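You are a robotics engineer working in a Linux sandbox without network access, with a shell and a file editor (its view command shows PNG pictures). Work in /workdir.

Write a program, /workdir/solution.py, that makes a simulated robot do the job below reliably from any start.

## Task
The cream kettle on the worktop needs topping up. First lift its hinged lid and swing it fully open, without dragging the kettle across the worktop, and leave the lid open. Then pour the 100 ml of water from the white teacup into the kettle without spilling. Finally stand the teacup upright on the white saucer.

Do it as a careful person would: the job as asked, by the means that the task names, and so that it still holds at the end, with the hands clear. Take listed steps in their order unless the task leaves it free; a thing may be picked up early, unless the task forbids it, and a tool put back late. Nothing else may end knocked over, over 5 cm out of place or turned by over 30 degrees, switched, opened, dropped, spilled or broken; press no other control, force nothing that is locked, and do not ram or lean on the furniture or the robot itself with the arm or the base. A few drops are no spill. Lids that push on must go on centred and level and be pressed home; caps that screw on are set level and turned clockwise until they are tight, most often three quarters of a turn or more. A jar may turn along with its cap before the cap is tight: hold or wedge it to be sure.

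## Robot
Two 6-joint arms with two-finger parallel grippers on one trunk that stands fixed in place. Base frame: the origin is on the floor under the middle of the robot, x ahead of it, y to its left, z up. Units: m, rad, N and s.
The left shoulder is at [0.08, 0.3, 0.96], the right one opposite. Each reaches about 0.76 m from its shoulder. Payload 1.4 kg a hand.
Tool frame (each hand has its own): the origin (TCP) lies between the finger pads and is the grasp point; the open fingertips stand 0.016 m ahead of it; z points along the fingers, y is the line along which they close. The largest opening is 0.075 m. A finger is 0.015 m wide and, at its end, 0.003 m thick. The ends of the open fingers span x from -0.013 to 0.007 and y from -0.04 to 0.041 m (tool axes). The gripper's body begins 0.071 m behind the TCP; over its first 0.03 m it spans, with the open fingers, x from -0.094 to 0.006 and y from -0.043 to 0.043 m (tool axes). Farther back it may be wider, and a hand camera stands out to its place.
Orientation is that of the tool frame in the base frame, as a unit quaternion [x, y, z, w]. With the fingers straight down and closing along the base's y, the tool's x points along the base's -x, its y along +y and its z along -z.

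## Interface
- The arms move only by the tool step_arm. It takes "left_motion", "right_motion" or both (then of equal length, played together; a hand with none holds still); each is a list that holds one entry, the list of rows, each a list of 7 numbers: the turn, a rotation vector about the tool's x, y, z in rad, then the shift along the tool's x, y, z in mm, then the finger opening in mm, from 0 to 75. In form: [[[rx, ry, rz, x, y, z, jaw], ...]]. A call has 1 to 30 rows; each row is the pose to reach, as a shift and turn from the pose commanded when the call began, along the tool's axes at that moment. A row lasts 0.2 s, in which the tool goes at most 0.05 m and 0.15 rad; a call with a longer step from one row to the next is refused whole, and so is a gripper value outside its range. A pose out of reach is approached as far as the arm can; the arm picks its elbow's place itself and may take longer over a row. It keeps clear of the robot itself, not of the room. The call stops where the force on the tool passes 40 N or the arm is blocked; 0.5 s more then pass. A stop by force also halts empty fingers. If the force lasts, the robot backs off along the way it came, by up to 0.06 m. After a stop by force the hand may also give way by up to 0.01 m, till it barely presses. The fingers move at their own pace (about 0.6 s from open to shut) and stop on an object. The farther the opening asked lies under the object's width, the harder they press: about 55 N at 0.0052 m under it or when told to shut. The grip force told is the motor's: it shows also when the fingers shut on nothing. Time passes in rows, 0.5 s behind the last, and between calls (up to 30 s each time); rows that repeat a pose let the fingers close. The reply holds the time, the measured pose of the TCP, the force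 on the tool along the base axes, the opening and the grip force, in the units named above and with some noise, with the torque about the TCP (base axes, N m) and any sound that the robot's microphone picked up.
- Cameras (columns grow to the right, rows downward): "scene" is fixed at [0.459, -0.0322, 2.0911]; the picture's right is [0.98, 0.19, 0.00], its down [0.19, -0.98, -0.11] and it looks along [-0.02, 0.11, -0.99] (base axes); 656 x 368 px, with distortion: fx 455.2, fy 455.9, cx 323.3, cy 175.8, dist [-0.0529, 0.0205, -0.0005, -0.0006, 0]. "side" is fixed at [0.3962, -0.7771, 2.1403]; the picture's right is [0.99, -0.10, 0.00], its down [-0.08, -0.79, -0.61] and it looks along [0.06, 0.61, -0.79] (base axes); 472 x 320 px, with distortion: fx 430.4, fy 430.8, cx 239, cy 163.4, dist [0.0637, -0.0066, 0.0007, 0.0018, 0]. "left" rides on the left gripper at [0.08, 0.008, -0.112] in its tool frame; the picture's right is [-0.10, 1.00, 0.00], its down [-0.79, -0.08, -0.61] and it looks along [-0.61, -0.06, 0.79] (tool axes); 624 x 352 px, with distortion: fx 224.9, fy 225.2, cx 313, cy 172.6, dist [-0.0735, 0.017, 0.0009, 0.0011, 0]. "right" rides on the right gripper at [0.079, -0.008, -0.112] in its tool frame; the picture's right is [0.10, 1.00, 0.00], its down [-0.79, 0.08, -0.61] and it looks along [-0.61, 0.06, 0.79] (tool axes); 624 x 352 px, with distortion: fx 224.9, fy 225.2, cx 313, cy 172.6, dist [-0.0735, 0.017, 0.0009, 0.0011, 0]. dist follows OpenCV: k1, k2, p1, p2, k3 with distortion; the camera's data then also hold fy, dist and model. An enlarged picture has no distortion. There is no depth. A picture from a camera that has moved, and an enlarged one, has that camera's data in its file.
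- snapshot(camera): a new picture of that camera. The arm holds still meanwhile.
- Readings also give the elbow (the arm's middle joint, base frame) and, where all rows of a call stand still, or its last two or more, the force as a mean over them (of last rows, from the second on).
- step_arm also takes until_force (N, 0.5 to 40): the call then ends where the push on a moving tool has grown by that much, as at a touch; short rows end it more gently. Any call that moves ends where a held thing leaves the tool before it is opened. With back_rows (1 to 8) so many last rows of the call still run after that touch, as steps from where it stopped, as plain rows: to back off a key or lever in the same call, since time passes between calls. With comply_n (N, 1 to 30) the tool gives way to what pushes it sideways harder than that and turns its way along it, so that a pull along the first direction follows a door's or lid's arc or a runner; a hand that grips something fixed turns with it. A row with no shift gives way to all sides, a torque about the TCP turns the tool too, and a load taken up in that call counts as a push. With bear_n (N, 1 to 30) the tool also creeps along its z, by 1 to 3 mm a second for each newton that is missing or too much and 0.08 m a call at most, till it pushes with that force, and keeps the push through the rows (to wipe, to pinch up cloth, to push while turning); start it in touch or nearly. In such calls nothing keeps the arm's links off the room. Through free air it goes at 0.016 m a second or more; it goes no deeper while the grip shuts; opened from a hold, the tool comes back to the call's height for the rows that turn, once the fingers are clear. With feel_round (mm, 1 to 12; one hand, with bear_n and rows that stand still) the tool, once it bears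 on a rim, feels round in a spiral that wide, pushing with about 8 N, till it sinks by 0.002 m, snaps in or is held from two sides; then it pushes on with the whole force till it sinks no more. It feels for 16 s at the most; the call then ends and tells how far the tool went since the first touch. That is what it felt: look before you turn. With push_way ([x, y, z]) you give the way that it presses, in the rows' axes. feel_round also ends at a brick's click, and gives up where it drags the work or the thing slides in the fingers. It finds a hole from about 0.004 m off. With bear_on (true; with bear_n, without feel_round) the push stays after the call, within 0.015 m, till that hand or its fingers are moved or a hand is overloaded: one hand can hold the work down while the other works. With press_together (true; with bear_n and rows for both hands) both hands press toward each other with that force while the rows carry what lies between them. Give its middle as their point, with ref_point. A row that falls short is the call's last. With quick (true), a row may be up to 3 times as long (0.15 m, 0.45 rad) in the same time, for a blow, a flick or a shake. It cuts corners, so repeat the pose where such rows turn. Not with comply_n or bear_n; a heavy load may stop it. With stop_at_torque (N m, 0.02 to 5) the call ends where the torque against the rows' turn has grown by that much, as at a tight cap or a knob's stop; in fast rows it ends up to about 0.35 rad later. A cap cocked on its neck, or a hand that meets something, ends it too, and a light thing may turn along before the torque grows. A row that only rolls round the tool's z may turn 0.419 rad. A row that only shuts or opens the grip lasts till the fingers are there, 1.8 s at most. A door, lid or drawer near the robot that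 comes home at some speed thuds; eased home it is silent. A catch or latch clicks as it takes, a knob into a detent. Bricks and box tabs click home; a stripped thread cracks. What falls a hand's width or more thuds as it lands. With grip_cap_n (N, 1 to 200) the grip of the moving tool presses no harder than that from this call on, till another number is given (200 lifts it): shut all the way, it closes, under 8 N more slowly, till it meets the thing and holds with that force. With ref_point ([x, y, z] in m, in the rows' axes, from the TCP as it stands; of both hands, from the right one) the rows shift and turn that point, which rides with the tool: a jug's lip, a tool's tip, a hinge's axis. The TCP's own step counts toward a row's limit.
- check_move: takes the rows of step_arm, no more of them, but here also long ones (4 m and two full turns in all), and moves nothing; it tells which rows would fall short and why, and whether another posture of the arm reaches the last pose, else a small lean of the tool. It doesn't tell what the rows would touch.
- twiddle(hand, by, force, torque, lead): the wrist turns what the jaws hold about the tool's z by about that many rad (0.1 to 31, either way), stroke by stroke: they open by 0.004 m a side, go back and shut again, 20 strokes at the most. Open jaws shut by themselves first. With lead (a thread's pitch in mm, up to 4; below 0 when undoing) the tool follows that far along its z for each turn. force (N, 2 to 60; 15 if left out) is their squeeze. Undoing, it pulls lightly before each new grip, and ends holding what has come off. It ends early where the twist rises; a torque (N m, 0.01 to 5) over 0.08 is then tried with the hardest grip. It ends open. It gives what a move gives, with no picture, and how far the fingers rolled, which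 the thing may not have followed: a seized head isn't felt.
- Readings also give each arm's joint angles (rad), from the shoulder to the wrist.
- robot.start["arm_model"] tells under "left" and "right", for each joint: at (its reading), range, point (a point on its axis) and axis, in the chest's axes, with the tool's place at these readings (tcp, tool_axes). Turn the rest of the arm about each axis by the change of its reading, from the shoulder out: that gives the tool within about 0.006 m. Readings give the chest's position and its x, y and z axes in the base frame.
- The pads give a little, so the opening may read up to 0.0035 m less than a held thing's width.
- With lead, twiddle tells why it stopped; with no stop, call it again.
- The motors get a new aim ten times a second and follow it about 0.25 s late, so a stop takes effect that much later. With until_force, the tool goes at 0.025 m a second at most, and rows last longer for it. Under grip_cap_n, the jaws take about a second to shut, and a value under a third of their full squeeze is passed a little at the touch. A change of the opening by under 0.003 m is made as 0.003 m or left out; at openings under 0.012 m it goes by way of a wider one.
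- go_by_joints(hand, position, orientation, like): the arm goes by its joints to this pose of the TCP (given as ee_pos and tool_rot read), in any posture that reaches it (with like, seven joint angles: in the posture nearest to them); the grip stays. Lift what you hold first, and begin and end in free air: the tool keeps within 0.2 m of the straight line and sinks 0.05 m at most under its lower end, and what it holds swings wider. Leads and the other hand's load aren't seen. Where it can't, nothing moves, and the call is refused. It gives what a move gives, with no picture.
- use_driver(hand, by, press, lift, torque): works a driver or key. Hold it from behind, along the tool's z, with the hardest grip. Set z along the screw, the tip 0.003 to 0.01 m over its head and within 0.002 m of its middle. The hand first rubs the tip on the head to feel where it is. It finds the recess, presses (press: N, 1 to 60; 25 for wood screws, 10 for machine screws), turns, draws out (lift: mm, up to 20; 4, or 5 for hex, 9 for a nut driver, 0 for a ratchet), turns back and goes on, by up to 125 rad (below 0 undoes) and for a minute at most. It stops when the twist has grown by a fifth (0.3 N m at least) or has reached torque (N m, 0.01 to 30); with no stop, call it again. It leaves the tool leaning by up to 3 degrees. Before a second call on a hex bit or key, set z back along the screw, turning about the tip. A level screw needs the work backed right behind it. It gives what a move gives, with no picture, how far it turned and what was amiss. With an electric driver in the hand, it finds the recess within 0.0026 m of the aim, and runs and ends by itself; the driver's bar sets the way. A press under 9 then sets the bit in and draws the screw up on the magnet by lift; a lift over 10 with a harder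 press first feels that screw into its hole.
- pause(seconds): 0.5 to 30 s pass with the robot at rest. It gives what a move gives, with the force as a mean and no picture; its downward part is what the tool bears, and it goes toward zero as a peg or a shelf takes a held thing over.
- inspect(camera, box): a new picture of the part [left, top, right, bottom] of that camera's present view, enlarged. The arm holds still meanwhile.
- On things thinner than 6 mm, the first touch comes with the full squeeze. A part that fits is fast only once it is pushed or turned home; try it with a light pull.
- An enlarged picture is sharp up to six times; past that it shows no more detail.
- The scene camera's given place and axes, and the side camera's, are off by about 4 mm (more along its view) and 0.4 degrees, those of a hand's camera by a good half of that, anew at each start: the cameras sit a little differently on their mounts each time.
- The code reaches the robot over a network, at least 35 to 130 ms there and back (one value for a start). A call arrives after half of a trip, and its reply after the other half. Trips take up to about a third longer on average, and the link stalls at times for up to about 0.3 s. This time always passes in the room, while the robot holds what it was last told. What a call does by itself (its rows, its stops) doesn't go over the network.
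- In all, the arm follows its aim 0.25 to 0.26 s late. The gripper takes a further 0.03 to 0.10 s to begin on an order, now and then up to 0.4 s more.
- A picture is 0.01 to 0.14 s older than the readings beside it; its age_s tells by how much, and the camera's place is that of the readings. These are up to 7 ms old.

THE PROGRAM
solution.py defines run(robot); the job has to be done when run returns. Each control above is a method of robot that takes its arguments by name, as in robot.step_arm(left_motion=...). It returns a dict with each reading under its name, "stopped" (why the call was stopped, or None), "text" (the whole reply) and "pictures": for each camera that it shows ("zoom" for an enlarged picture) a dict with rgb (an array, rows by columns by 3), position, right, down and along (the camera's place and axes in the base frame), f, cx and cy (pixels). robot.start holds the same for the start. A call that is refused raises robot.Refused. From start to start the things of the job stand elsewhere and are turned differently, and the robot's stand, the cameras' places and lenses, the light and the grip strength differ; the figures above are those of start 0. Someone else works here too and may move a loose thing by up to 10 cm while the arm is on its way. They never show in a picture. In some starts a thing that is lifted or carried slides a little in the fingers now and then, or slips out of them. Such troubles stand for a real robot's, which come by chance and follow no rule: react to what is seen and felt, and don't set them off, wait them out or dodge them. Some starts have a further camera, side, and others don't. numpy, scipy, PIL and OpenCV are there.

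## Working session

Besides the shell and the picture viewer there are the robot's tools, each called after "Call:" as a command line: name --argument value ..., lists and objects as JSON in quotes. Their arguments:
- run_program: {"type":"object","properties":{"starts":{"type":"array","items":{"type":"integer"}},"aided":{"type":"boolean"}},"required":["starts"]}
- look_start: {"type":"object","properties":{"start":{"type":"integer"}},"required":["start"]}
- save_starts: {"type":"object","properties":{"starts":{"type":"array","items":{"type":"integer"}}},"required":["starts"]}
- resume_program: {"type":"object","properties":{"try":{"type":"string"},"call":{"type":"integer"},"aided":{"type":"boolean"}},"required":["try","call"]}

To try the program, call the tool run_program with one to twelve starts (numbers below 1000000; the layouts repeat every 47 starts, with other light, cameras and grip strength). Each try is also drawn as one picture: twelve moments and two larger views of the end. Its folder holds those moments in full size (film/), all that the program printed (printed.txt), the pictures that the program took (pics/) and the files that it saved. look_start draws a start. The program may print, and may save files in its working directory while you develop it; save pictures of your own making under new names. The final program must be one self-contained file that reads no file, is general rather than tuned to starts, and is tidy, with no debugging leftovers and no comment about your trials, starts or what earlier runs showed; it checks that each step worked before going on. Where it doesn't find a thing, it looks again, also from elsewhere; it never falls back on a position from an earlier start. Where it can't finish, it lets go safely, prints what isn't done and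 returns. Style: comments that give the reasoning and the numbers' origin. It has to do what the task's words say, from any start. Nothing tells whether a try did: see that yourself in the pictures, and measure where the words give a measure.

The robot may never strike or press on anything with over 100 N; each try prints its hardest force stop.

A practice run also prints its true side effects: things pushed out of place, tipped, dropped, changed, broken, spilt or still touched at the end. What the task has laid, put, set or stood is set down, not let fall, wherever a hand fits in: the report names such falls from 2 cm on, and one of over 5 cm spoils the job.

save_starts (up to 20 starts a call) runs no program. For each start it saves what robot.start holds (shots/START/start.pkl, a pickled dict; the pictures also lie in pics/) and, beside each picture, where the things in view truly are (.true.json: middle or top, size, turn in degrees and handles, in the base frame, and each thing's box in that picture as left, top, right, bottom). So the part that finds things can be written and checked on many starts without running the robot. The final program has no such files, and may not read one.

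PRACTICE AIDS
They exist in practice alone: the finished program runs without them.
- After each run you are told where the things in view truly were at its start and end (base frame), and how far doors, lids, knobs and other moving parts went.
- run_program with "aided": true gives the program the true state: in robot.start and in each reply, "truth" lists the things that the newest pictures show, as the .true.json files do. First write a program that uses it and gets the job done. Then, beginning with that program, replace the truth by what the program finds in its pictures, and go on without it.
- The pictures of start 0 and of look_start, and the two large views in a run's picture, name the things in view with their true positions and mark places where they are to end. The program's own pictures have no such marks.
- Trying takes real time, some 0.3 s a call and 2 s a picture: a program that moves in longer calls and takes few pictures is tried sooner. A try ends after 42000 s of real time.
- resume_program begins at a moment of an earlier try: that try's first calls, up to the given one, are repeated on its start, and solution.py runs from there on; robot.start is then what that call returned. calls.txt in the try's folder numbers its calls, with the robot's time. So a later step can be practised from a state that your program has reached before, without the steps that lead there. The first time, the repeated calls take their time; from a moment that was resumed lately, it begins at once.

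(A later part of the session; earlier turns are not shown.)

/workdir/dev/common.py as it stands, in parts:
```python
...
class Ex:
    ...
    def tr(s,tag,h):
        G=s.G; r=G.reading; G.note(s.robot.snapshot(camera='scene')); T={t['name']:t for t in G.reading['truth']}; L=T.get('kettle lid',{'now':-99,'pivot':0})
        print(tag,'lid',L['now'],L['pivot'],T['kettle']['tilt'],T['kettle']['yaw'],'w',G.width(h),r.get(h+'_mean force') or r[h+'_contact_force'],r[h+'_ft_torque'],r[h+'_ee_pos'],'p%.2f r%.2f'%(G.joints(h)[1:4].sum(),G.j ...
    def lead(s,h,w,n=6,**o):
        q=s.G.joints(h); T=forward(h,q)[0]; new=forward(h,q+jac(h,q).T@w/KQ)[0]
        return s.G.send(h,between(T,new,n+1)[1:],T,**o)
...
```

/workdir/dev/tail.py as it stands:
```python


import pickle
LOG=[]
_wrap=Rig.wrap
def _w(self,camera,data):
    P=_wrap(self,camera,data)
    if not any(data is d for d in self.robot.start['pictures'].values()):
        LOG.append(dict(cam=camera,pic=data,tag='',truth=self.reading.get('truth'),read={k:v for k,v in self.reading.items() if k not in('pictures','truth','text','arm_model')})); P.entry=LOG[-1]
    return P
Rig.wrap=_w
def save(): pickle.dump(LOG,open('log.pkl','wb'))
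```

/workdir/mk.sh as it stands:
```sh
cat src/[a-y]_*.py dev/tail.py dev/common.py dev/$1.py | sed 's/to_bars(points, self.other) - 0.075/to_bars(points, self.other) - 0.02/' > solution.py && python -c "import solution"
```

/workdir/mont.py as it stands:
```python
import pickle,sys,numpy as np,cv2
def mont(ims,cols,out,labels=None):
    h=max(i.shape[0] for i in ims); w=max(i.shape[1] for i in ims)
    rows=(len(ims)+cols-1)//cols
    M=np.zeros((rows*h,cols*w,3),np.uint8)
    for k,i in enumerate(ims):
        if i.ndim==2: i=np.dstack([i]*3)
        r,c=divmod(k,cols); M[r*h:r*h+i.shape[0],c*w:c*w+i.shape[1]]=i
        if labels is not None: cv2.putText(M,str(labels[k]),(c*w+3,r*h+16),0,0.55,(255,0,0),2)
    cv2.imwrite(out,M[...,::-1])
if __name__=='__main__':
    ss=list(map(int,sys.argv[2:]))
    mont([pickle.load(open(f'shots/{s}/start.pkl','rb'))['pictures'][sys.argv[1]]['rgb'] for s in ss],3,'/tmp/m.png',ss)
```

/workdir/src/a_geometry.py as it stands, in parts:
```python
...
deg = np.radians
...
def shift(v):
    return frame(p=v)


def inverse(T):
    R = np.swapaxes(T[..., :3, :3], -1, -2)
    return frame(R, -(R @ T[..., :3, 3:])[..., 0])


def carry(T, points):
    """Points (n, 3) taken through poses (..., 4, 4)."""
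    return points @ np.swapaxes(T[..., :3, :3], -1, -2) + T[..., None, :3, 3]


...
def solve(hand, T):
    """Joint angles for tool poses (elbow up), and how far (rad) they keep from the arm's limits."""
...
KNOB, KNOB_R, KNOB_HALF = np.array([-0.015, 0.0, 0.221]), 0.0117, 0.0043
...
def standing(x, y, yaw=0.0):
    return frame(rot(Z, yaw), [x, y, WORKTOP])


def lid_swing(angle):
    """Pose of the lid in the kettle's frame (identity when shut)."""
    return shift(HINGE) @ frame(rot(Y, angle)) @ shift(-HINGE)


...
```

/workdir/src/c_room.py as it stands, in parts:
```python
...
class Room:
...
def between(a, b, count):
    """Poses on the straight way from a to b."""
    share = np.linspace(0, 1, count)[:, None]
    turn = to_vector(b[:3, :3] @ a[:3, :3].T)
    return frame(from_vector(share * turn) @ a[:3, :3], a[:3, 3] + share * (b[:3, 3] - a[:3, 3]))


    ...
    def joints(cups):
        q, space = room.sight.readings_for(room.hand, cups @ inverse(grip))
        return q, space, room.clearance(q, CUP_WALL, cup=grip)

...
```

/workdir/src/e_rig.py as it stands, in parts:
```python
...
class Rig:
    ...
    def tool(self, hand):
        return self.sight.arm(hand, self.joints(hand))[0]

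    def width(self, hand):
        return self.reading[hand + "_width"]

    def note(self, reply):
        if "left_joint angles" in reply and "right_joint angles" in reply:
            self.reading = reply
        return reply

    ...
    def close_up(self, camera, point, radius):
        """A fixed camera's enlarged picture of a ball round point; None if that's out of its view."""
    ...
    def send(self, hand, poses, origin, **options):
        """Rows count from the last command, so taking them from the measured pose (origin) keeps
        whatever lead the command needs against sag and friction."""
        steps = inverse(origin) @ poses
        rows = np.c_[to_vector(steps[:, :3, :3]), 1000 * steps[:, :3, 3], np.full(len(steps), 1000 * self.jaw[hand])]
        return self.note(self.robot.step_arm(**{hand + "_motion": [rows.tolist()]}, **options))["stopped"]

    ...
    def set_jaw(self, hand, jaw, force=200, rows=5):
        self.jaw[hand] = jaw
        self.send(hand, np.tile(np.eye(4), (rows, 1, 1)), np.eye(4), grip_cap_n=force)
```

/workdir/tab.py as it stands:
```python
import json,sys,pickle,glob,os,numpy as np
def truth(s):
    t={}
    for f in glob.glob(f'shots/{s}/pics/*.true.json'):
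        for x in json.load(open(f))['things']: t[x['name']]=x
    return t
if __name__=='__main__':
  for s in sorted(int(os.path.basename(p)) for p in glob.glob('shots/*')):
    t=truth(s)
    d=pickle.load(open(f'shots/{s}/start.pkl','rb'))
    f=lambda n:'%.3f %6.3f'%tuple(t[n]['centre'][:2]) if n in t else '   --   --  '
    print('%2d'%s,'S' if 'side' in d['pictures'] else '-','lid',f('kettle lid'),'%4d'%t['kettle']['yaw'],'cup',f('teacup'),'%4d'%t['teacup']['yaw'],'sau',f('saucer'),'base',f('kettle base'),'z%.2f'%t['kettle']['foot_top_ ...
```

```bash
cd /workdir && cat src/c_room.py && cat lib.py show.py t_lid0.py && python tab.py
```

```text
# ---------------------------------------------------------------------------- clearances

def hand_balls(jaw):
    """The hand as balls (x, y, z, radius) in its tool frame; the fingers' balls come first."""
    fingers = []
    for z, back, thick in ((0.0145, -0.008, 0.003), (0.005, -0.019, 0.006), (-0.008, -0.032, 0.010),
                           (-0.026, -0.05, 0.015), (-0.043, -0.075, 0.021), (-0.055, -0.094, 0.025)):
        r = thick / 2
        for x in np.linspace(back + r, 0.006 - r, 3 if z > -0.03 else 4):
            fingers += [(x, s * (jaw / 2 + r), z, r) for s in (1, -1)]
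    rail = [(x, y, -0.074, 0.014) for x in (-0.082, -0.044, -0.006) for y in (-0.032, 0.0, 0.032)]
    motors = [(-0.044, 0, z, 0.033) for z in (-0.1, -0.135, -0.166)] + [(-0.08, 0, -0.097, 0.018)]
    camera = [(0.087, 0, -0.12, 0.019)] + [(x, 0, -0.12, 0.009) for x in (0.0, 0.02, 0.04, 0.06)]
    return np.array(fingers + rail + motors + camera)


def cup_balls():
    """The cup as balls (x, y, z, radius) in its own frame."""
    wall = turned([(r - 0.003, np.clip(z, 0.003, CUP_TOP - 0.003)) for r, z in CUP_PROFILE[::2] + CUP_PROFILE[-1:]], 14)
    return np.r_[np.c_[wall, np.full(len(wall), 0.003)], np.c_[CUP_HANDLE, np.full(len(CUP_HANDLE), 0.006)]]


CUP_BALLS = cup_balls()


def arm_balls(joints, axis):
    """Centres and radii of balls that cover the links, from what forward() gives."""
    mix = np.array([[0.5, 0.5, 0, 0], [0, 1, 0, 0], [0, 0.75, 0.25, 0], [0, 0.5, 0.5, 0], [0, 0.25, 0.75, 0],
                    [0, 0, 1, 0], [0, 0, 0, 1]])
    centres = mix @ joints
    centres[..., -1, :] += 0.05 * axis      # the last wrist motor stands out along its axis
    return centres, np.array([0.045, 0.06, 0.06, 0.052, 0.045, 0.046, 0.04])


def to_bars(points, corners):
    """Distance from points to a chain of straight bars."""
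    distance = np.inf
    for a, b in zip(corners, corners[1:]):
        share = np.clip((points - a) @ (b - a) / ((b - a) @ (b - a)), 0, 1)
        distance = np.minimum(distance, np.linalg.norm(points - a - share[..., None] * (b - a), axis=-1))
    return distance


def to_corner(a, b):
    """Distance to the region where both a and b are negative."""
    return np.hypot(np.maximum(a, 0), np.maximum(b, 0)) + np.minimum(np.maximum(a, b), 0)


def to_kettle(p):
    r, z = np.hypot(p[..., 0], p[..., 1]), p[..., 2]
    wall = np.interp(z, [0.03, KETTLE_TOP], [KETTLE_FOOT_R, KETTLE_TOP_R])
    spout = to_corner(to_bars(p, np.array([[-0.045, 0, 0.16], [-0.066, 0, 0.197]])) - 0.018, z - SPOUT_TIP[2])
    return np.minimum.reduce([to_corner(r - wall, z - KETTLE_TOP), spout,
                              to_bars(p, KETTLE_HANDLE[[0, 1, 3, 4, 6, 7]]) - KETTLE_HANDLE_R - 0.002,
                              to_bars(p, np.array([SWITCH * [0.6, 0.6, 1], SWITCH])) - 0.025])


def to_lid(p):
    r = np.hypot(p[..., 0], p[..., 1])
    top = np.interp(r, *np.array(LID_PROFILE[:0:-1]).T)
    return to_corner(np.maximum(r - LID_R, LID_FRONT - p[..., 0]), np.maximum(p[..., 2] - top, KETTLE_TOP - p[..., 2]))


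def to_knob(p):
    p = p - KNOB
    return to_corner(np.hypot(p[..., 0], p[..., 1]) - KNOB_R, np.abs(p[..., 2] + 0.005) - KNOB_HALF - 0.005)


def to_cup(p):
    wall = np.interp(p[..., 2], *np.array(CUP_PROFILE).T[::-1])
    return to_corner(np.hypot(p[..., 0], p[..., 1]) - wall, np.maximum(p[..., 2] - CUP_TOP, -p[..., 2]))


def to_cup_handle(p):
    return to_bars(p, CUP_HANDLE[[0, 1, 2, 3, 5]]) - CUP_HANDLE_HALF_WIDTH


def to_saucer(p):
    return to_corner(np.hypot(p[..., 0], p[..., 1]) - SAUCER_R, p[..., 2] - SAUCER_TOP)


class Room:
    """What one arm has to keep clear of: the fittings, the things where they stand, the other arm."""

    # The fittings were measured in the fixed cameras' pictures, from the worktop's front edge:
    # the wall cupboard's handles begin 0.25 m behind it at a height of 1.45 m, bottles stand from
    # 0.46 m behind it, the coffee machine from 0.23 m behind it and well right of the saucer.
    LOW_THINGS = 0.025      # the kettle's base and the like lie flatter than this

    def __init__(self, sight, hand, edge, other_joints, lid=None):
        self.sight, self.hand, self.edge = sight, hand, edge
        other = "left" if hand == "right" else "right"
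        tool, joints, _ = sight.arm(other, other_joints)
        self.other = np.r_[joints, carry(tool, np.array([[-0.02, 0, -0.03], [0.05, 0, -0.12]]))]
        self.poses = {thing: sight.pose(thing) for thing in sight.base if thing != "cup" or not sight.holder}
        self.lid = sight.lid if lid is None else lid

    def distance(self, points, skip=(), lid=None):
        """Distance from points (..., n, 3) to the nearest obstacle not named in skip."""
        x, y, z = np.moveaxis(points, -1, 0)
        found = [to_corner(self.edge + 0.24 - x, 1.445 - z), self.edge + 0.46 - x,
                 to_bars(points, self.other) - 0.075, np.hypot(x, y) - 0.07]
        if "worktop" not in skip:
            found.append(z - WORKTOP - self.LOW_THINGS)
        local = {thing: carry(inverse(pose), points) for thing, pose in self.poses.items()}
        if "kettle" in local:
            on_lid = carry(inverse(lid_swing(self.lid if lid is None else lid)), local["kettle"])
            found += [measure(p) for name, measure, p in (("kettle", to_kettle, local["kettle"]), ("lid", to_lid, on_lid),
                                                          ("knob", to_knob, on_lid)) if name not in skip]
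        if "cup" in local:
            found += [measure(local["cup"]) for name, measure in (("cup", to_cup), ("cup handle", to_cup_handle))
                      if name not in skip]
        if "saucer" in local:
            found.append(to_corner(self.edge + 0.22 - x, np.maximum(y - self.poses["saucer"][1, 3] + 0.19, z - 1.2)))
            if "saucer" not in skip:
                found.append(to_saucer(local["saucer"]))
        return np.minimum.reduce(found)

    def clearance(self, q, jaw, touching=(), cup=None, resting=(), lid=None):
        """Least clearance of the arm at joint readings q (..., 6). The fingers may be at the things
        named in touching. cup is a held cup's pose in the tool frame; it may be at those in resting."""
        tool, joints, axis = self.sight.arm(self.hand, q)
        balls = hand_balls(jaw)
        fingers = np.abs(balls[:, 1]) >= jaw / 2 + balls[:, 3] - 1e-9
        fingers &= balls[:, 2] > -0.05
        centres, radii = arm_balls(joints, axis)
        groups = [(carry(tool, balls[fingers, :3]), balls[fingers, 3], touching),
                  (np.concatenate([carry(tool, balls[~fingers, :3]), centres], -2), np.r_[balls[~fingers, 3], radii], ())]
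        if cup is not None:
            groups.append((carry(tool @ cup, CUP_BALLS[:, :3]), CUP_BALLS[:, 3], resting))
        least = np.minimum.reduce([(self.distance(p, skip, lid) - r).min(-1) for p, r, skip in groups])
        # The camera on its stalk can reach the arm's own links when the wrist is folded.
        lens = carry(tool, np.array([[0.087, 0, -0.12]]))
        return np.minimum(least, (np.linalg.norm(centres[..., :6, :] - lens, axis=-1) - radii[:6]).min(-1) - 0.01)


def between(a, b, count):
    """Poses on the straight way from a to b."""
    share = np.linspace(0, 1, count)[:, None]
    turn = to_vector(b[:3, :3] @ a[:3, :3].T)
    return frame(from_vector(share * turn) @ a[:3, :3], a[:3, 3] + share * (b[:3, 3] - a[:3, 3]))


def gap(a, b):
    """Distance and angle between poses."""
    cosine = ((a[..., :3, :3] * b[..., :3, :3]).sum((-1, -2)) - 1) / 2
    return np.linalg.norm(a[..., :3, 3] - b[..., :3, 3], axis=-1), np.arccos(np.clip(cosine, -1, 1))


def find_route(start, goal, stations, leg, length):
    """The first clear way straight, by one station or by two; leg gives joint paths or None."""
    direct = leg(start, goal)
    if direct is not None:
        return direct
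    outs, ins = [], []
    for station in sorted(stations, key=lambda s: length(start, s) + length(s, goal))[:120]:
        first, last = leg(start, station), leg(station, goal)
        if first is not None and last is not None:
            return np.r_[first, last]
        outs += [(station, first)] * (first is not None)
        ins += [(station, last)] * (last is not None)
    pairs = sorted(((a, b) for a in outs[:15] for b in ins[:15]), key=lambda pair: length(pair[0][0], pair[1][0]))
    for (a, first), (b, last) in pairs:
        middle = leg(a, b)
        if middle is not None:
            return np.r_[first, middle, last]
    return None


TRAVEL_GAP = 0.025      # kept on the way: about twice the worst error of tracking and calibration
JOINT_ROOM = 0.04       # kept to the joints' ends, for corrections


def gaps_hold(clear, wanted):
    """Whether a path keeps the wanted clearance; from and to tighter ends it may build up slowly."""
    steps = np.arange(len(clear)) * 0.0015
    needed = np.minimum(wanted, np.minimum(clear[0] + steps, clear[-1] + steps[::-1]) - 0.004)
    return bool((clear >= needed).all())


def free_route(room, start, goal, jaw, wanted=TRAVEL_GAP):
    """Joint path of an empty hand."""
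    def leg(a, b):
        path = np.linspace(a, b, int(np.abs((b - a) * [2.5, 2.5, 2, 1, 1, 0.6]).max() / 0.06) + 3)
        return path if gaps_hold(room.clearance(path, jaw), wanted) else None

    random = np.random.default_rng(1)
    stations = start + random.uniform(0, 1, (600, 1)) * (goal - start)
    stations += random.normal(0, 1, (600, 6)) * [0.3, 0.4, 0.35, 0.4, 0.3, 0.3] - [0, 0.2, 0, 0, 0, 0]
    stations = np.clip(stations, JOINT_LOW + [0, 0.6, 0.6, 0, 0, 0] + 0.15, JOINT_HIGH - [0, 0, 0.4, 0, 0, 0] - 0.15)
    stations = stations[room.clearance(stations, jaw) > wanted + 0.01]
    return find_route(start, goal, stations, leg, lambda a, b: np.linalg.norm((b - a) * [2, 2, 1.5, 1, 1, 0.6]))


def cup_route(room, grip, start, goal, wanted=TRAVEL_GAP):
    """Joint path that carries the cup between two upright poses and keeps it upright."""
    def joints(cups):
        q, space = room.sight.readings_for(room.hand, cups @ inverse(grip))
        return q, space, room.clearance(q, CUP_WALL, cup=grip)

    def leg(a, b):
        distance, angle = gap(a, b)
        q, space, clear = joints(between(a, b, int(max(distance / 0.015, angle / 0.08)) + 3))
        fine = space.min() >= min(JOINT_ROOM, space[0], space[-1]) and np.abs(np.diff(q, axis=0)).max() < 0.35
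        return q if fine and gaps_hold(clear, wanted) else None

    random = np.random.default_rng(1)
    line = between(start, goal, 800)
    stations = frame(rot(Z, random.normal(0, 0.4, 800)) @ line[:, :3, :3],
                     line[:, :3, 3] + random.normal(0, 1, (800, 3)) * [0.08, 0.08, 0.07] + [-0.03, 0, 0.05])
    _, space, clear = joints(stations)
    return find_route(start, goal, stations[(space > 0.1) & (clear > wanted + 0.005)], leg,
                      lambda a, b: np.dot(gap(a, b), [1, 0.1]))
import glob,pickle
for _f in sorted(glob.glob('/workdir/src/[a-y]_*.py')): exec(compile(open(_f).read(),_f,'exec'))
from mont import mont
def loadr(n,s): return pickle.load(open(f'/workdir/runs/{n:03d}_start{s}/log.pkl','rb'))
def mkpic(e):
    r=e['read']; P=Picture(e['cam'],e['pic'],{h:np.delete(r[h+'_joint angles'],2) for h in SIDE},{h:r[h+'_width'] for h in SIDE}); P.rgb=e['pic']['rgb']; return P
def truth_frames(s):
    from tab import truth
    t=truth(s%47); k=t['kettle lid']; yaw=np.arctan2(-k['axis'][0],k['axis'][1]); yaw=deg(t['kettle']['yaw'])
    K=standing(*k['centre'][:2],yaw); cy=deg(t['teacup']['yaw']); c=np.array(t['teacup']['centre'])-0.013*heading(cy)
    return {'kettle':K,'lid':K,'cup':standing(c[0],c[1],cy),'saucer':standing(*t['saucer']['centre'][:2])}
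def draw(P,cam,frames,o,s=1,ok=None):
    im=cv2.resize(P.rgb,None,fx=s,fy=s,interpolation=cv2.INTER_CUBIC) if s!=1 else P.rgb.copy()
    uv=P.pixels(cam,o.points(frames))[0]
    for i,(u,v) in enumerate(uv):
        c=(255,0,0) if ok is not None and not ok[i] else (0,200,0)
        x,y=int(round((u+.5)*s-.5)),int(round((v+.5)*s-.5))
        if 0<=x<im.shape[1]-1 and 0<=y<im.shape[0]-1: im[y:y+(2 if s>1 else 1),x:x+2]=c
    return im
import pickle,sys,glob
from mont import mont
L=pickle.load(open(glob.glob(f'runs/{int(sys.argv[1]):03d}_*/log.pkl')[0],'rb'))
idx=[int(a) for a in sys.argv[3:]] or range(len(L))
mont([L[i]['pic']['rgb'] for i in idx],int(sys.argv[2]),'/tmp/m.png',['%d %s'%(i,L[i]['tag']) for i in idx])
from lib import *
from tab import truth
import time,sys
def world(s):
    S=Sight(); F=truth_frames(s)
    for t in PARTS: S.put(t,F[t],six(0,0,0,0))
    T=truth(s%47); edge=T['dishwasher power button']['centre'][0]-0.02 if 'dishwasher power button' in T else 0.4
    return S,edge
PARK={h:solve(h,frame(aim(0.9*SIDE[h],0.8,0),[0.25,0.55*SIDE[h],1.12]))[0] for h in SIDE}
if __name__=='__main__':
  for s in range(47):
    S,edge=world(s); K=S.pose('kettle'); out=[]
    az,ti=grid(deg(np.arange(0,360,10)),deg(np.arange(-90,91,7.5)))
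    g=frame(aim(az,ti,0),KNOB)@shift([0.001,0,-0.005])
    angles=deg(np.linspace(0,82,13))
    for h in SIDE:
        room=Room(S,h,edge,PARK['left' if h=='right' else 'right'])
        ok=np.ones(len(g),bool); far=np.full(len(g),-1.)
        for a in angles:
            q,sp=S.readings_for(h,K@lid_swing(a)@g); ok&=sp>0.04
            i=np.flatnonzero(ok)
            if len(i): ok[i]&=room.clearance(q[i],0.03,touching=('knob',),lid=a)>0.001
            far[ok]=np.degrees(a)
        j=far.argmax(); out.append('%s %3.0f n=%3d az %4.0f ti %4.0f'%(h[0],far[j],(far==far[j]).sum(),np.degrees(az[j]+np.arctan2(K[1,0],K[0,0]))%360,np.degrees(ti[j])))
    print('%2d'%s,np.round(K[:2,3],2),'%4.0f'%np.degrees(np.arctan2(K[1,0],K[0,0])),' | '.join(out))
 0 S lid 0.602  0.137  -71 cup 0.550  0.339  -11 sau 0.567 -0.174 base    --   --   z0.91 L [0.3  0.3  0.89] R [ 0.31 -0.3   0.88] 0.086 0.156
 1 S lid 0.592  0.009   11 cup 0.538  0.337 -119 sau 0.465 -0.252 base 0.681 -0.252 z0.91 L [0.31 0.3  0.88] R [ 0.31 -0.3   0.88] 0.086 0.156
 2 S lid 0.466 -0.158  169 cup 0.549  0.112  -33 sau 0.480 -0.365 base    --   --   z0.91 L [0.31 0.3  1.03] R [ 0.24 -0.46  1.03] 0.086 0.156
 3 S lid 0.636  0.041   57 cup 0.569  0.352  -61 sau 0.421 -0.272 base    --   --   z0.91 L [0.31 0.3  1.03] R [ 0.24 -0.46  1.03] 0.086 0.156
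 4 S lid 0.679  0.041  -87 cup 0.412  0.223 -120 sau 0.455 -0.349 base    --   --   z0.91 L [0.3  0.3  1.03] R [ 0.24 -0.46  1.03] 0.086 0.156
 5 S lid 0.653 -0.025 -127 cup 0.578  0.228  -63 sau 0.463 -0.332 base 0.676 -0.352 z0.91 L [0.31 0.3  0.88] R [ 0.31 -0.3   0.88] 0.086 0.156
 6 S lid 0.719 -0.042  159 cup 0.572  0.178   72 sau 0.457 -0.170 base 0.728 -0.271 z0.91 L [0.3  0.3  0.88] R [ 0.31 -0.3   0.88] 0.086 0.156
 7 S lid 0.635  0.084 -155 cup 0.516  0.357 -169 sau 0.474 -0.183 base 0.728 -0.281 z0.91 L [0.31 0.3  0.88] R [ 0.31 -0.3   0.88] 0.086 0.156
 8 S lid 0.645 -0.107  -76 cup 0.465  0.251   29 sau 0.426 -0.386 base    --   --   z0.91 L [0.31 0.3  1.03] R [ 0.24 -0.46  1.03] 0.086 0.156
 9 S lid 0.620  0.002   45 cup 0.685  0.302  -49 sau 0.536 -0.229 base 0.738 -0.252 z0.91 L [0.31 0.3  0.88] R [ 0.31 -0.3   0.88] 0.086 0.156
10 S lid 0.563 -0.075  147 cup 0.646  0.229  -58 sau 0.515 -0.330 base    --   --   z0.91 L [0.3  0.3  0.89] R [ 0.31 -0.3   0.88] 0.086 0.156
11 S lid 0.545  0.033  -29 cup 0.552  0.246 -126 sau 0.469 -0.300 base    --   --   z0.91 L [0.31 0.3  1.03] R [ 0.24 -0.46  1.03] 0.086 0.156
12 S lid 0.673 -0.042  176 cup 0.484  0.109   -5 sau 0.495 -0.355 base 0.684 -0.302 z0.91 L [0.3  0.3  0.88] R [ 0.31 -0.3   0.88] 0.086 0.156
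13 S lid 0.553  0.139  127 cup 0.579  0.387   21 sau 0.485 -0.142 base 0.728 -0.220 z0.91 L [0.31 0.3  0.89] R [ 0.31 -0.3   0.88] 0.086 0.156
14 S lid 0.662  0.083  134 cup 0.517  0.380  114 sau 0.425 -0.195 base    --   --   z0.91 L [0.31 0.3  1.03] R [ 0.24 -0.46  1.03] 0.086 0.156
15 S lid 0.571  0.012 -169 cup 0.615  0.268   94 sau 0.529 -0.275 base 0.757 -0.302 z0.91 L [0.31 0.3  0.88] R [ 0.31 -0.3   0.88] 0.086 0.156
16 S lid 0.610 -0.032 -159 cup 0.551  0.261  -42 sau 0.541 -0.289 base    --   --   z0.91 L [0.4  0.3  0.89] R [ 0.31 -0.3   0.88] 0.086 0.156
17 S lid 0.609  0.026   45 cup 0.586  0.281  130 sau 0.482 -0.351 base 0.693 -0.302 z0.91 L [0.31 0.3  0.88] R [ 0.31 -0.3   0.88] 0.086 0.156
18 S lid 0.654  0.070  153 cup 0.508  0.451  157 sau 0.489 -0.242 base 0.728 -0.226 z0.91 L [0.31 0.3  0.88] R [ 0.31 -0.3   0.88] 0.086 0.156
19 S lid 0.741 -0.152  160 cup 0.449  0.199   82 sau 0.474 -0.441 base 0.672 -0.402 z0.91 L [0.31 0.3  0.88] R [ 0.31 -0.3   0.88] 0.086 0.156
20 S lid 0.672  0.058   98 cup 0.554  0.261    1 sau 0.447 -0.135 base    --   --   z0.91 L [0.31 0.3  1.03] R [ 0.24 -0.46  1.03] 0.086 0.156
21 S lid 0.732  0.088  113 cup 0.427  0.279   69 sau 0.483 -0.211 base 0.728 -0.265 z0.91 L [0.29 0.38 0.88] R [ 0.31 -0.3   0.88] 0.086 0.156
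22 S lid 0.605  0.021  129 cup 0.675  0.305 -119 sau 0.455 -0.259 base 0.728 -0.266 z0.91 L [0.31 0.3  0.88] R [ 0.3  -0.25  0.88] 0.086 0.156
23 S lid 0.684 -0.011   80 cup 0.501  0.299 -175 sau 0.453 -0.320 base 0.661 -0.302 z0.91 L [0.31 0.3  0.88] R [ 0.3  -0.25  0.88] 0.086 0.156
24 S lid 0.599 -0.060  117 cup 0.495  0.223  -80 sau 0.521 -0.293 base 0.720 -0.302 z0.91 L [0.31 0.3  0.88] R [ 0.31 -0.3   0.88] 0.086 0.156
25 S lid 0.576 -0.056 -164 cup 0.630  0.190  157 sau 0.462 -0.383 base    --   --   z0.91 L [0.31 0.3  0.88] R [ 0.31 -0.3   0.88] 0.086 0.156
26 S lid 0.547  0.034   21 cup 0.423  0.288   33 sau 0.415 -0.203 base    --   --   z0.91 L [0.31 0.3  1.03] R [ 0.24 -0.46  1.03] 0.086 0.156
27 S lid 0.626 -0.011   29 cup 0.523  0.279  129 sau 0.398 -0.121 base    --   --   z0.91 L [0.24 0.46 1.03] R [ 0.24 -0.46  1.03] 0.086 0.156
28 S lid 0.589 -0.014   -3 cup 0.431  0.178   38 sau 0.474 -0.337 base 0.728 -0.335 z0.91 L [0.31 0.3  0.89] R [ 0.31 -0.3   0.89] 0.086 0.156
29 S lid 0.668  0.072   15 cup 0.598  0.368 -145 sau 0.496 -0.138 base    --   --   z0.91 L [0.31 0.3  0.88] R [ 0.31 -0.3   0.88] 0.086 0.156
30 S lid 0.610  0.038 -131 cup 0.489  0.248  -60 sau 0.437 -0.260 base    --   --   z0.91 L [0.3  0.3  1.03] R [ 0.24 -0.46  1.03] 0.086 0.156
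31 S lid 0.647  0.114 -180 cup 0.541  0.283 -117 sau 0.452 -0.149 base    --   --   z0.91 L [0.3  0.3  1.03] R [ 0.24 -0.46  1.03] 0.086 0.156
32 S lid 0.658  0.047 -180 cup 0.640  0.219 -113 sau 0.491 -0.157 base 0.728 -0.219 z0.91 L [0.31 0.3  0.88] R [ 0.31 -0.3   0.88] 0.086 0.156
33 S lid 0.535  0.001  -21 cup 0.469  0.263 -171 sau 0.519 -0.363 base 0.728 -0.304 z0.91 L [0.31 0.3  0.88] R [ 0.31 -0.3   0.88] 0.086 0.156
34 S lid 0.684  0.054   27 cup 0.631  0.331 -172 sau 0.452 -0.326 base 0.728 -0.271 z0.91 L [0.31 0.3  0.88] R [ 0.3  -0.25  0.88] 0.086 0.156
35 S lid 0.593 -0.076 -176 cup 0.654  0.129  -97 sau 0.460 -0.372 base    --   --   z0.91 L [0.3  0.3  0.89] R [ 0.31 -0.3   0.88] 0.086 0.156
36 S lid 0.643  0.042  -59 cup 0.529  0.212    0 sau 0.495 -0.247 base 0.728 -0.275 z0.91 L [0.31 0.3  0.89] R [ 0.31 -0.3   0.88] 0.086 0.156
37 S lid 0.698 -0.095 -171 cup 0.432  0.076  -10 sau 0.437 -0.381 base    --   --   z0.91 L [0.31 0.3  1.03] R [ 0.24 -0.46  1.03] 0.086 0.156
38 S lid 0.520 -0.125 -171 cup 0.521  0.110  -68 sau 0.460 -0.367 base 0.728 -0.346 z0.91 L [0.31 0.3  0.89] R [ 0.3  -0.25  0.88] 0.086 0.156
39 S lid 0.708  0.070 -123 cup 0.511  0.305  -22 sau 0.505 -0.183 base 0.728 -0.291 z0.91 L [0.31 0.3  0.88] R [ 0.31 -0.3   0.88] 0.086 0.156
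40 S lid 0.705  0.018 -165 cup 0.514  0.307  115 sau 0.504 -0.237 base    --   --   z0.91 L [0.3  0.3  0.89] R [ 0.31 -0.3   0.88] 0.086 0.156
41 S lid 0.568  0.052   -2 cup 0.583  0.218    3 sau 0.449 -0.270 base 0.728 -0.285 z0.91 L [0.31 0.3  0.88] R [ 0.3  -0.38  0.89] 0.086 0.156
42 S lid 0.621 -0.026   45 cup 0.588  0.292  124 sau 0.481 -0.346 base    --   --   z0.91 L [0.31 0.3  1.03] R [ 0.24 -0.46  1.03] 0.086 0.156
43 S lid 0.590  0.006  120 cup 0.655  0.255    3 sau 0.599 -0.271 base 0.789 -0.302 z0.91 L [0.4  0.3  0.89] R [ 0.39 -0.3   0.88] 0.086 0.156
44 S lid 0.653 -0.006 -134 cup 0.454  0.189 -106 sau 0.536 -0.372 base 0.728 -0.317 z0.91 L [0.3  0.3  0.88] R [ 0.31 -0.3   0.88] 0.086 0.156
45 S lid 0.658  0.025 -100 cup 0.662  0.235  -42 sau 0.533 -0.298 base 0.728 -0.274 z0.91 L [0.31 0.3  0.88] R [ 0.31 -0.3   0.88] 0.086 0.156
46 S lid 0.667  0.036   53 cup 0.619  0.317  -93 sau 0.479 -0.197 base 0.728 -0.273 z0.91 L [0.3  0.3  0.89] R [ 0.31 -0.3   0.88] 0.086 0.156
47 S lid 0.602  0.137  -71 cup 0.550  0.339  -11 sau 0.567 -0.174 base    --   --   z0.91 L [0.3  0.3  0.89] R [ 0.31 -0.3   0.88] 0.086 0.156
48 S lid 0.592  0.009   11 cup 0.538  0.337 -119 sau 0.465 -0.252 base 0.681 -0.252 z0.91 L [0.31 0.3  0.88] R [ 0.31 -0.3   0.88] 0.086 0.156
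49 S lid 0.466 -0.158  169 cup 0.549  0.112  -33 sau 0.480 -0.365 base    --   --   z0.91 L [0.31 0.3  1.03] R [ 0.24 -0.46  1.03] 0.086 0.156
50 S lid 0.636  0.041   57 cup 0.569  0.352  -61 sau 0.421 -0.272 base    --   --   z0.91 L [0.31 0.3  1.03] R [ 0.24 -0.46  1.03] 0.086 0.156
51 S lid 0.679  0.041  -87 cup 0.412  0.223 -120 sau 0.455 -0.349 base    --   --   z0.91 L [0.3  0.3  1.03] R [ 0.24 -0.46  1.03] 0.086 0.156
52 S lid 0.653 -0.025 -127 cup 0.578  0.228  -63 sau 0.463 -0.332 base 0.676 -0.352 z0.91 L [0.31 0.3  0.88] R [ 0.31 -0.3   0.88] 0.086 0.156
53 S lid 0.719 -0.042  159 cup 0.572  0.178   72 sau 0.457 -0.170 base 0.728 -0.271 z0.91 L [0.31 0.3  0.88] R [ 0.31 -0.3   0.88] 0.086 0.156
54 S lid 0.635  0.084 -155 cup 0.516  0.357 -169 sau 0.474 -0.183 base 0.728 -0.281 z0.91 L [0.31 0.3  0.88] R [ 0.31 -0.3   0.88] 0.086 0.156
55 S lid 0.645 -0.107  -76 cup 0.465  0.251   29 sau 0.426 -0.386 base    --   --   z0.91 L [0.31 0.3  1.03] R [ 0.24 -0.46  1.03] 0.086 0.156
56 S lid 0.620  0.002   45 cup 0.685  0.302  -49 sau 0.536 -0.229 base 0.738 -0.252 z0.91 L [0.3  0.3  0.88] R [ 0.31 -0.3   0.88] 0.086 0.156
57 S lid 0.563 -0.075  147 cup 0.646  0.229  -58 sau 0.515 -0.330 base    --   --   z0.91 L [0.3  0.3  0.89] R [ 0.31 -0.3   0.88] 0.086 0.156
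58 S lid 0.545  0.033  -29 cup 0.552  0.246 -126 sau 0.469 -0.300 base    --   --   z0.91 L [0.31 0.3  1.03] R [ 0.24 -0.46  1.03] 0.086 0.156
59 S lid 0.673 -0.042  176 cup 0.484  0.109   -5 sau 0.495 -0.355 base 0.684 -0.302 z0.91 L [0.3  0.3  0.88] R [ 0.31 -0.3   0.88] 0.086 0.156
```

View /workdir/start0/pics/000_side.png

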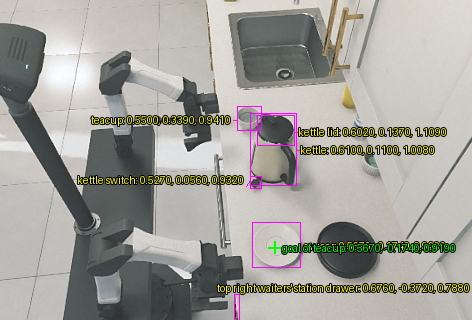

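```bash
cd /workdir && cat shots/0/pics/000_scene.true.json | head -c 3500; ls runs; cat runs/022_start33/printed.txt
```

```text
{"time_s": 0.0, "things": [{"name": "kettle lid", "centre": [0.602, 0.137, 1.109], "handles": [[0.596, 0.152, 1.132]], "moves": "turns", "axis": [0.94, 0.33, 0.0], "pivot": [0.62, 0.082, 1.109], "now": -0.0, "shut_open": [0.0, 82.0], "box": [378, 137, 433, 189]}, {"name": "teacup", "centre": [0.55, 0.339, 0.941], "size": [0.112, 0.086, 0.062], "yaw": -11.0, "tilt": 0, "foot_top_z": [0.91, 0.972], "handles": [[0.601, 0.329, 0.95]], "box": [369, 67, 410, 103]}, {"name": "kettle", "centre": [0.61, 0.11, 1.008], "size": [0.219, 0.156, 0.196], "yaw": -71.0, "tilt": 0, "foot_top_z": [0.91, 1.106], "handles": [[0.642, 0.022, 1.023]], "box": [363, 122, 427, 222]}, {"name": "saucer", "centre": [0.567, -0.174, 0.92], "size": [0.15, 0.148, 0.02], "yaw": 169.0, "tilt": 0, "foot_top_z": [0.91, 0.93], "box": [329, 258, 389, 319]}, {"name": "dishwasher power button", "centre": [0.45, 0.27, 0.771], "handles": [[0.448, 0.27, 0.771]], "moves": "slides", "axis": [1.0, 0.0, 0.0], "now": -0.0, "shut_open": [0.0, 0.002]}, {"name": "dishwasher program dial", "centre": [0.441, 0.21, 0.777], "handles": [[0.438, 0.21, 0.777]], "moves": "turns", "axis": [1.0, 0.0, 0.0], "pivot": [0.452, 0.21, 0.777], "now": 0.0, "shut_open": [0.0, 240.0]}, {"name": "dishwasher start button", "centre": [0.45, -0.07, 0.771], "handles": [[0.448, -0.07, 0.771]], "moves": "slides", "axis": [1.0, 0.0, 0.0], "now": -0.0, "shut_open": [0.0, 0.002]}, {"name": "kettle switch", "centre": [0.527, 0.056, 0.932], "handles": [[0.524, 0.052, 0.936]], "moves": "turns", "axis": [0.76, -0.65, 0.0], "pivot": [0.553, 0.085, 0.932], "now": -0.0, "shut_open": [0.0, 14.0], "box": [353, 185, 372, 203]}, {"name":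 "top right waiters' station drawer", "centre": [0.676, -0.372, 0.788], "handles": [[0.43, -0.372, 0.805]], "moves": "slides", "axis": [-1.0, 0.0, 0.0], "now": 0.0, "shut_open": [0.0, 0.475]}, {"name": "second right waiters' station drawer", "centre": [0.676, -0.372, 0.642], "handles": [[0.43, -0.372, 0.659]], "moves": "slides", "axis": [-1.0, 0.0, 0.0], "now": 0.0, "shut_open": [0.0, 0.475]}]}004_start0
005_start0
006_start1
006_start10
007_start0
008_start10
009_start10
010_start10
011_start10
012_start10
013_start10
014_start10
015_start10
016_start10
017_start10
018_start10
019_start13
019_start2
019_start24
019_start30
020_start33
021_start33
022_start33
None
press lid -0.0 [0.589, -0.02, 1.109] 0 -21.0 w 0.0 [-0.6, -0.6, 6.9] [-0.01, -0.05, -0.01] [0.4745, 0.0295, 1.1181] p1.85 r-0.00  
3 lid 4.2 [0.587, -0.025, 1.109] 0 -23.0 w 0.0226 [-5.6, -3.0, -10.9] [0.17, 0.09, 0.16] [0.5233, -0.0002, 1.1399] p1.88 r-0.08  
(0, [0.0, 4.0, 58.0]) lid 10.6 [0.586, -0.027, 1.109] 0 -24.0 w 0.0226 [-11.3, -4.8, -12.6] [0.41, -0.01, 0.13] [0.5255, -0.0013, 1.1473] p1.89 r0.02  
(1, [-1.0, 5.0, 58.0]) lid 16.9 [0.585, -0.028, 1.109] 0 -25.0 w 0.0226 [-12.1, -5.9, -14.5] [0.48, 0.03, 0.27] [0.5293, -0.0031, 1.1546] p1.92 r0.11  
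(2, [-0.0, 5.0, 57.0]) lid 23.3 [0.584, -0.029, 1.109] 0 -26.0 w 0.0226 [-13.1, -4.3, -14.6] [0.39, 0.06, 0.17] [0.5337, -0.0057, 1.1617] p1.94 r0.19  
(3, [-1.0, 7.0, 58.0]) lid 29.1 [0.584, -0.03, 1.109] 0 -27.0 w 0.0226 [-8.7, -4.6, -10.3] [0.18, 0.12, 0.2] [0.5378, -0.0084, 1.1676] p1.96 r0.28  
(4, [-1.0, 5.0, 58.0]) lid 35.1 [0.584, -0.029, 1.109] 0 -27.0 w 0.0226 [-13.7, -5.6, -16.5] [0.31, 0.0, 0.25] [0.5439, -0.0098, 1.1735] p1.98 r0.36  
(5, [-3.0, 5.0, 58.0]) lid 41.6 [0.584, -0.027, 1.11] 1 -27.0 w 0.0226 [-11.4, -4.9, -12.0] [0.37, -0.11, 0.24] [0.551, -0.0105, 1.1791] p2.00 r0.45  
(6, [1.0, 3.0, 61.0]) lid 43.9 [0.585, -0.027, 1.11] 1 -28.0 w 0.0226 [-5.4, -3.9, -9.2] [0.44, -0.02, 0.27] [0.553, -0.0115, 1.18] p2.00 r0.49  
(7, [6.0, 2.0, 64.0]) lid 45.7 [0.584, -0.027, 1.11] 1 -28.0 w 0.0226 [-2.3, -2.7, -5.9] [0.31, 0.03, 0.29] [0.5546, -0.0128, 1.1809] p1.99 r0.53  
let go lid 2.9 [0.584, -0.029, 1.109] 0 -28.0 w 0.0449 [2.04, -0.37, -1.17] [-0.05, 0.04, 0.0] [0.5548, -0.0102, 1.2188] p1.83 r0.53  
p lid 2.9 [0.584, -0.029, 1.109] 0 -28.0 w 0.0449 [0.78, -0.26, -0.92] [-0.03, 0.07, 0.02] [0.5543, -0.0101, 1.2194] p1.83 r0.53  
```

```bash
cd /workdir && cat > dev/ex9.py <<'E'
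def run(robot):
  try:
    E=Ex(robot); G=E.G; G.jaw={'left':0.0,'right':0.0}
    print(E.lead('left',np.r_[-6*Z,0,0,0])); E.tr('press','left'); h='right'
    K=standing(0.535,0.001,deg(-21)); T0=G.tool(h); K=shift(T0[:3,3]-carry(K,KNOB[None])[0])@K; g=inverse(K)@T0
    q0=G.joints(h); print(q0)
    for k,d in enumerate([0.03]+[0.012]*3):
        T=G.tool(h); G.send(h,np.array([shift([0,0,d*min(1,(j+1)/3)])@T for j in range(3)]),T)
        a=E.tr(k,h); print(G.joints(h)-q0)
    cmd=shift([0,0,.066])@T0
    for b in (8,8,16,28,40,52,64,72,78,82,86):
        new=K@lid_swing(deg(b))@g
        st=G.send(h,between(cmd,new,6)[1:],cmd); cmd=G.tool(h) if st else new
        a=E.tr((b,np.round(1000*(cmd[:3,3]-G.tool(h)[:3,3])).tolist()),h); print(solve(h,cmd)[0]-G.joints(h),solve(h,cmd)[1])
        if G.width(h)<0.01: break
    G.close_up('side',K[:3,3]+.22*Z,.14)
    G.set_jaw(h,0.045); E.tr('let go',h); G.note(robot.pause(seconds=4)); E.tr('p',h); G.close_up('side',K[:3,3]+.22*Z,.14)
  finally: save()
E
sh mk.sh ex9
```

```text
(no output)
```

Call:
resume_program --try "runs/020_start33" --call 38 --aided true

```text
start 33: the program crashed; ended at 81 s after 32 calls; force stops 0; side effects: kettle lid is still touched; kettle is still touched; picture: runs/023_start33/film.png
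truly, at the start (base frame, m): kettle lid middle [0.535, 0.001, 1.109], turned to -0.0 degrees (shut 0.0, open 82.0); teacup middle [0.469, 0.263, 0.941], turned -171.0 degrees; kettle middle [0.561, -0.009, 1.008], turned -21.0 degrees; saucer middle [0.519, -0.363, 0.92], turned 1.0 degrees; dishwasher start button middle [0.4, -0.17, 0.771], slid to -0.0 (shut 0.0, open 0.002); dishwasher power button middle [0.4, 0.17, 0.771], slid to -0.0 (shut 0.0, open 0.002); dishwasher program dial middle [0.391, 0.11, 0.777], turned to 0.0 degrees (shut 0.0, open 240.0); kettle switch middle [0.548, -0.108, 0.932], turned to -0.0 degrees (shut 0.0, open 14.0); top right waiters' station drawer middle [0.626, -0.472, 0.788], slid to 0.0 (shut 0.0, open 0.475); kettle base middle [0.728, -0.304, 0.921], turned -90.0 degrees; second right waiters' station drawer middle [0.626, -0.472, 0.642], slid to 0.0 (shut 0.0, open 0.475)
truly, at the end (base frame, m): kettle lid middle [0.574, -0.015, 1.165], turned to 74.0 degrees (shut 0.0, open 82.0); teacup middle [0.469, 0.263, 0.941], turned -171.0 degrees; kettle middle [0.561, -0.01, 1.008], turned -22.0 degrees; saucer middle [0.519, -0.363, 0.92], turned 1.0 degrees; kettle switch middle [0.547, -0.109, 0.932], turned to 0.0 degrees (shut 0.0, open 14.0); lid middle [0.898, 0.15, 1.12], turned -90.0 degrees; water bottle middle [0.898, 0.15, 1.016], turned -90.0 degrees; kettle base middle [0.728, -0.304, 0.921], turned -90.0 degrees; dishwasher tablet middle [0.908, -0.014, 0.925], turned 180.0 degrees; ramekin middle [0.908, 0.0, 0.933], turned 180.0 degrees; dishwasher tablet middle [0.908, 0.014, 0.925], turned 180.0 degrees
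truly, parts that move: kettle lid turns from 0 (shut) to 82 (open) degrees: -0 at the start, -0 to 74 on the way, 74 at the end; dishwasher start button slides from 0 (shut) to 2 (open) mm: -0 at the start, -0 to -0 on the way, -0 at the end; dishwasher power button slides from 0 (shut) to 2 (open) mm: -0 at the start, -0 to -0 on the way, -0 at the end; dishwasher program dial turns from 0 (shut) to 240 (open) degrees: 0 at the start, 0 to 0 on the way, 0 at the end; kettle switch turns from 0 (shut) to 14 (open) degrees: -0 at the start, -0 to -0 on the way, 0 at the end; top right waiters' station drawer slides from 0 (shut) to 475 (open) mm: 0 at the start, 0 to 0 on the way, 0 at the end; second right waiters' station drawer slides from 0 (shut) to 475 (open) mm: 0 at the start, 0 to 0 on the way, 0 at the end
40193
(16, [2.0, 1.0, 5.0]) lid 11.5 [0.589, -0.022, 1.109] 0 -22.0 w 0.0226 [-4.9, -1.0, -2.8] [-0.04, -0.14, 0.12] [0.5299, -0.001, 1.146] p1.75 r0.14  
[-0.002  0.012 -0.032  0.016 -0.003  0.025] 0.7419359895805204
(28, [2.0, 2.0, 4.0]) lid 23.9 [0.589, -0.022, 1.109] 0 -22.0 w 0.0226 [-9.5, -3.0, -6.2] [0.2, -0.26, 0.22] [0.5388, -0.0049, 1.1595] p1.77 r0.33  
[ 0.001  0.014 -0.031  0.014 -0.     0.018] 0.6845661419251381
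(40, [3.0, 1.0, 2.0]) lid 35.9 [0.589, -0.022, 1.109] 0 -22.0 w 0.0226 [-8.8, -2.2, -4.4] [0.04, -0.22, -0.02] [0.5493, -0.0086, 1.1706] p1.79 r0.52  
[ 0.001  0.02  -0.038  0.015  0.002  0.017] 0.4952274690476428
(52, [3.0, 0.0, 2.0]) lid 48.4 [0.589, -0.022, 1.109] 0 -22.0 w 0.0226 [-14.6, -4.8, -6.6] [0.39, -0.23, -0.03] [0.5625, -0.0137, 1.1791] p1.81 r0.72  
[-0.001  0.016 -0.031  0.009  0.005  0.012] 0.2799274133047276
(64, [4.0, 1.0, 0.0]) lid 59.8 [0.589, -0.022, 1.109] 0 -22.0 w 0.0226 [0.0, -0.1, 0.5] [0.02, -0.09, 0.0] [0.5762, -0.0196, 1.1843] p1.82 r0.90  
[ 0.     0.03  -0.051  0.013  0.008  0.025] -0.009248362398409593
(72, [4.0, 2.0, 2.0]) lid 67.7 [0.589, -0.021, 1.109] 0 -22.0 w 0.0226 [-3.6, -2.2, -0.2] [-0.02, -0.15, -0.02] [0.5849, -0.0235, 1.1848] p1.81 r1.05  
[ 0.002  0.037 -0.071  0.034  0.007  0.016] -0.27954762134604194
(78, [11.0, -0.0, 2.0]) lid 68.6 [0.589, -0.021, 1.109] 0 -22.0 w 0.0226 [-6.3, -1.8, 0.5] [0.03, -0.18, 0.05] [0.5861, -0.0243, 1.1846] p1.80 r1.07  
[-0.007  0.049 -0.064  0.011 -0.015  0.105] -0.3150588695836847
(82, [12.0, -0.0, 1.0]) lid 72.5 [0.589, -0.021, 1.109] 0 -22.0 w 0.0226 [0.7, -0.4, 0.2] [0.14, -0.21, 0.1] [0.5897, -0.0264, 1.1844] p1.79 r1.15  
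[-0.007  0.032 -0.025 -0.002 -0.019  0.099] -0.33453464950426826
(86, [16.0, -2.0, 0.0]) lid 74.0 [0.589, -0.021, 1.109] 0 -22.0 w 0.0226 [-1.6, -1.6, 1.4] [0.05, -0.18, 0.0] [0.5914, -0.0272, 1.184] p1.78 r1.18  
[-0.012  0.038 -0.017 -0.017 -0.032  0.144] -0.3505396986277396
Traceback (most recent call last):
  File "solution.py", line 982, in run
    G.close_up('side',K[:3,3]+.22*Z,.14)
    ~~~~~~~~~~^^^^^^^^^^^^^^^^^^^^^^^^^^
  File "solution.py", line 861, in close_up
    whole = self.wrap(camera, self.robot.start["pictures"][camera])
                              ~~~~~~~~~~~~~~~~~~~~~~~~~~~~^^^^^^^^
KeyError: 'side'
```

```bash
cd /workdir && head -16 runs/023_start33/printed.txt; sed -i "s/G.close_up('side',K\[:3,3\]+.22\*Z,.14)/G.snapshot('side')/g" dev/ex9.py && sh mk.sh ex9; tail -12 runs/023_start33/calls.txt
```

```text
None
press lid -0.0 [0.589, -0.02, 1.109] 0 -21.0 w 0.0 [-0.6, -0.6, 6.9] [-0.01, -0.05, -0.01] [0.4745, 0.0295, 1.1181] p1.85 r-0.00  
[ 0.384  0.3    1.552 -0.148  0.845 -0.08 ]
0 lid 0.1 [0.589, -0.021, 1.109] 0 -22.0 w 0.0226 [-11.6, -3.2, -9.2] [0.01, -0.6, -0.06] [0.5233, 0.0027, 1.133] p1.78 r-0.12  
[ 0.002  0.016 -0.084  0.146  0.007 -0.035]
1 lid 0.2 [0.589, -0.021, 1.109] 0 -22.0 w 0.0226 [-8.1, -3.6, -8.4] [-0.21, -0.64, -0.06] [0.5235, 0.0025, 1.1335] p1.82 r-0.13  
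[ 0.002  0.032 -0.137  0.223  0.007 -0.047]
2 lid 0.2 [0.589, -0.021, 1.109] 0 -22.0 w 0.0226 [-7.0, -2.7, -11.6] [-0.18, -0.61, 0.1] [0.5235, 0.0016, 1.1341] p1.85 r-0.13  
[ 0.002  0.046 -0.184  0.289  0.008 -0.053]
3 lid 3.8 [0.587, -0.025, 1.109] 0 -23.0 w 0.0226 [-6.4, -0.9, -10.3] [0.04, 0.13, 0.21] [0.5234, 0.0002, 1.1391] p1.88 r-0.09  
[ 0.     0.058 -0.241  0.361  0.021 -0.006]
(8, [1.0, 0.0, 3.0]) lid 4.8 [0.589, -0.022, 1.109] 0 -22.0 w 0.0226 [5.5, 1.8, 4.0] [-0.16, -0.03, -0.18] [0.5257, 0.0017, 1.1382] p1.74 r0.03  
[-0.     0.001 -0.004 -0.011  0.002  0.015] 0.777343084240193
(8, [1.0, 1.0, 3.0]) lid 4.8 [0.589, -0.022, 1.109] 0 -22.0 w 0.0226 [2.98, 1.43, 2.82] [-0.1, 0.02, -0.15] [0.5262, 0.0009, 1.1379] p1.74 r0.03  
[ 0.002  0.001 -0.004 -0.011  0.002  0.015] 0.777343084240193
(16, [2.0, 1.0, 5.0]) lid 11.5 [0.589, -0.022, 1.109] 0 -22.0 w 0.0226 [-4.9, -1.0, -2.8] [-0.04, -0.14, 0.12] [0.5299, -0.001, 1.146] p1.75 r0.14  
59 73.7 s step_arm
60 73.7 s snapshot
61 75.3 s step_arm
62 75.3 s snapshot
63 76.9 s step_arm
64 77.0 s snapshot
65 78.0 s step_arm
66 78.0 s snapshot
67 79.6 s step_arm
68 79.7 s snapshot
69 80.8 s step_arm
70 80.9 s snapshot
```

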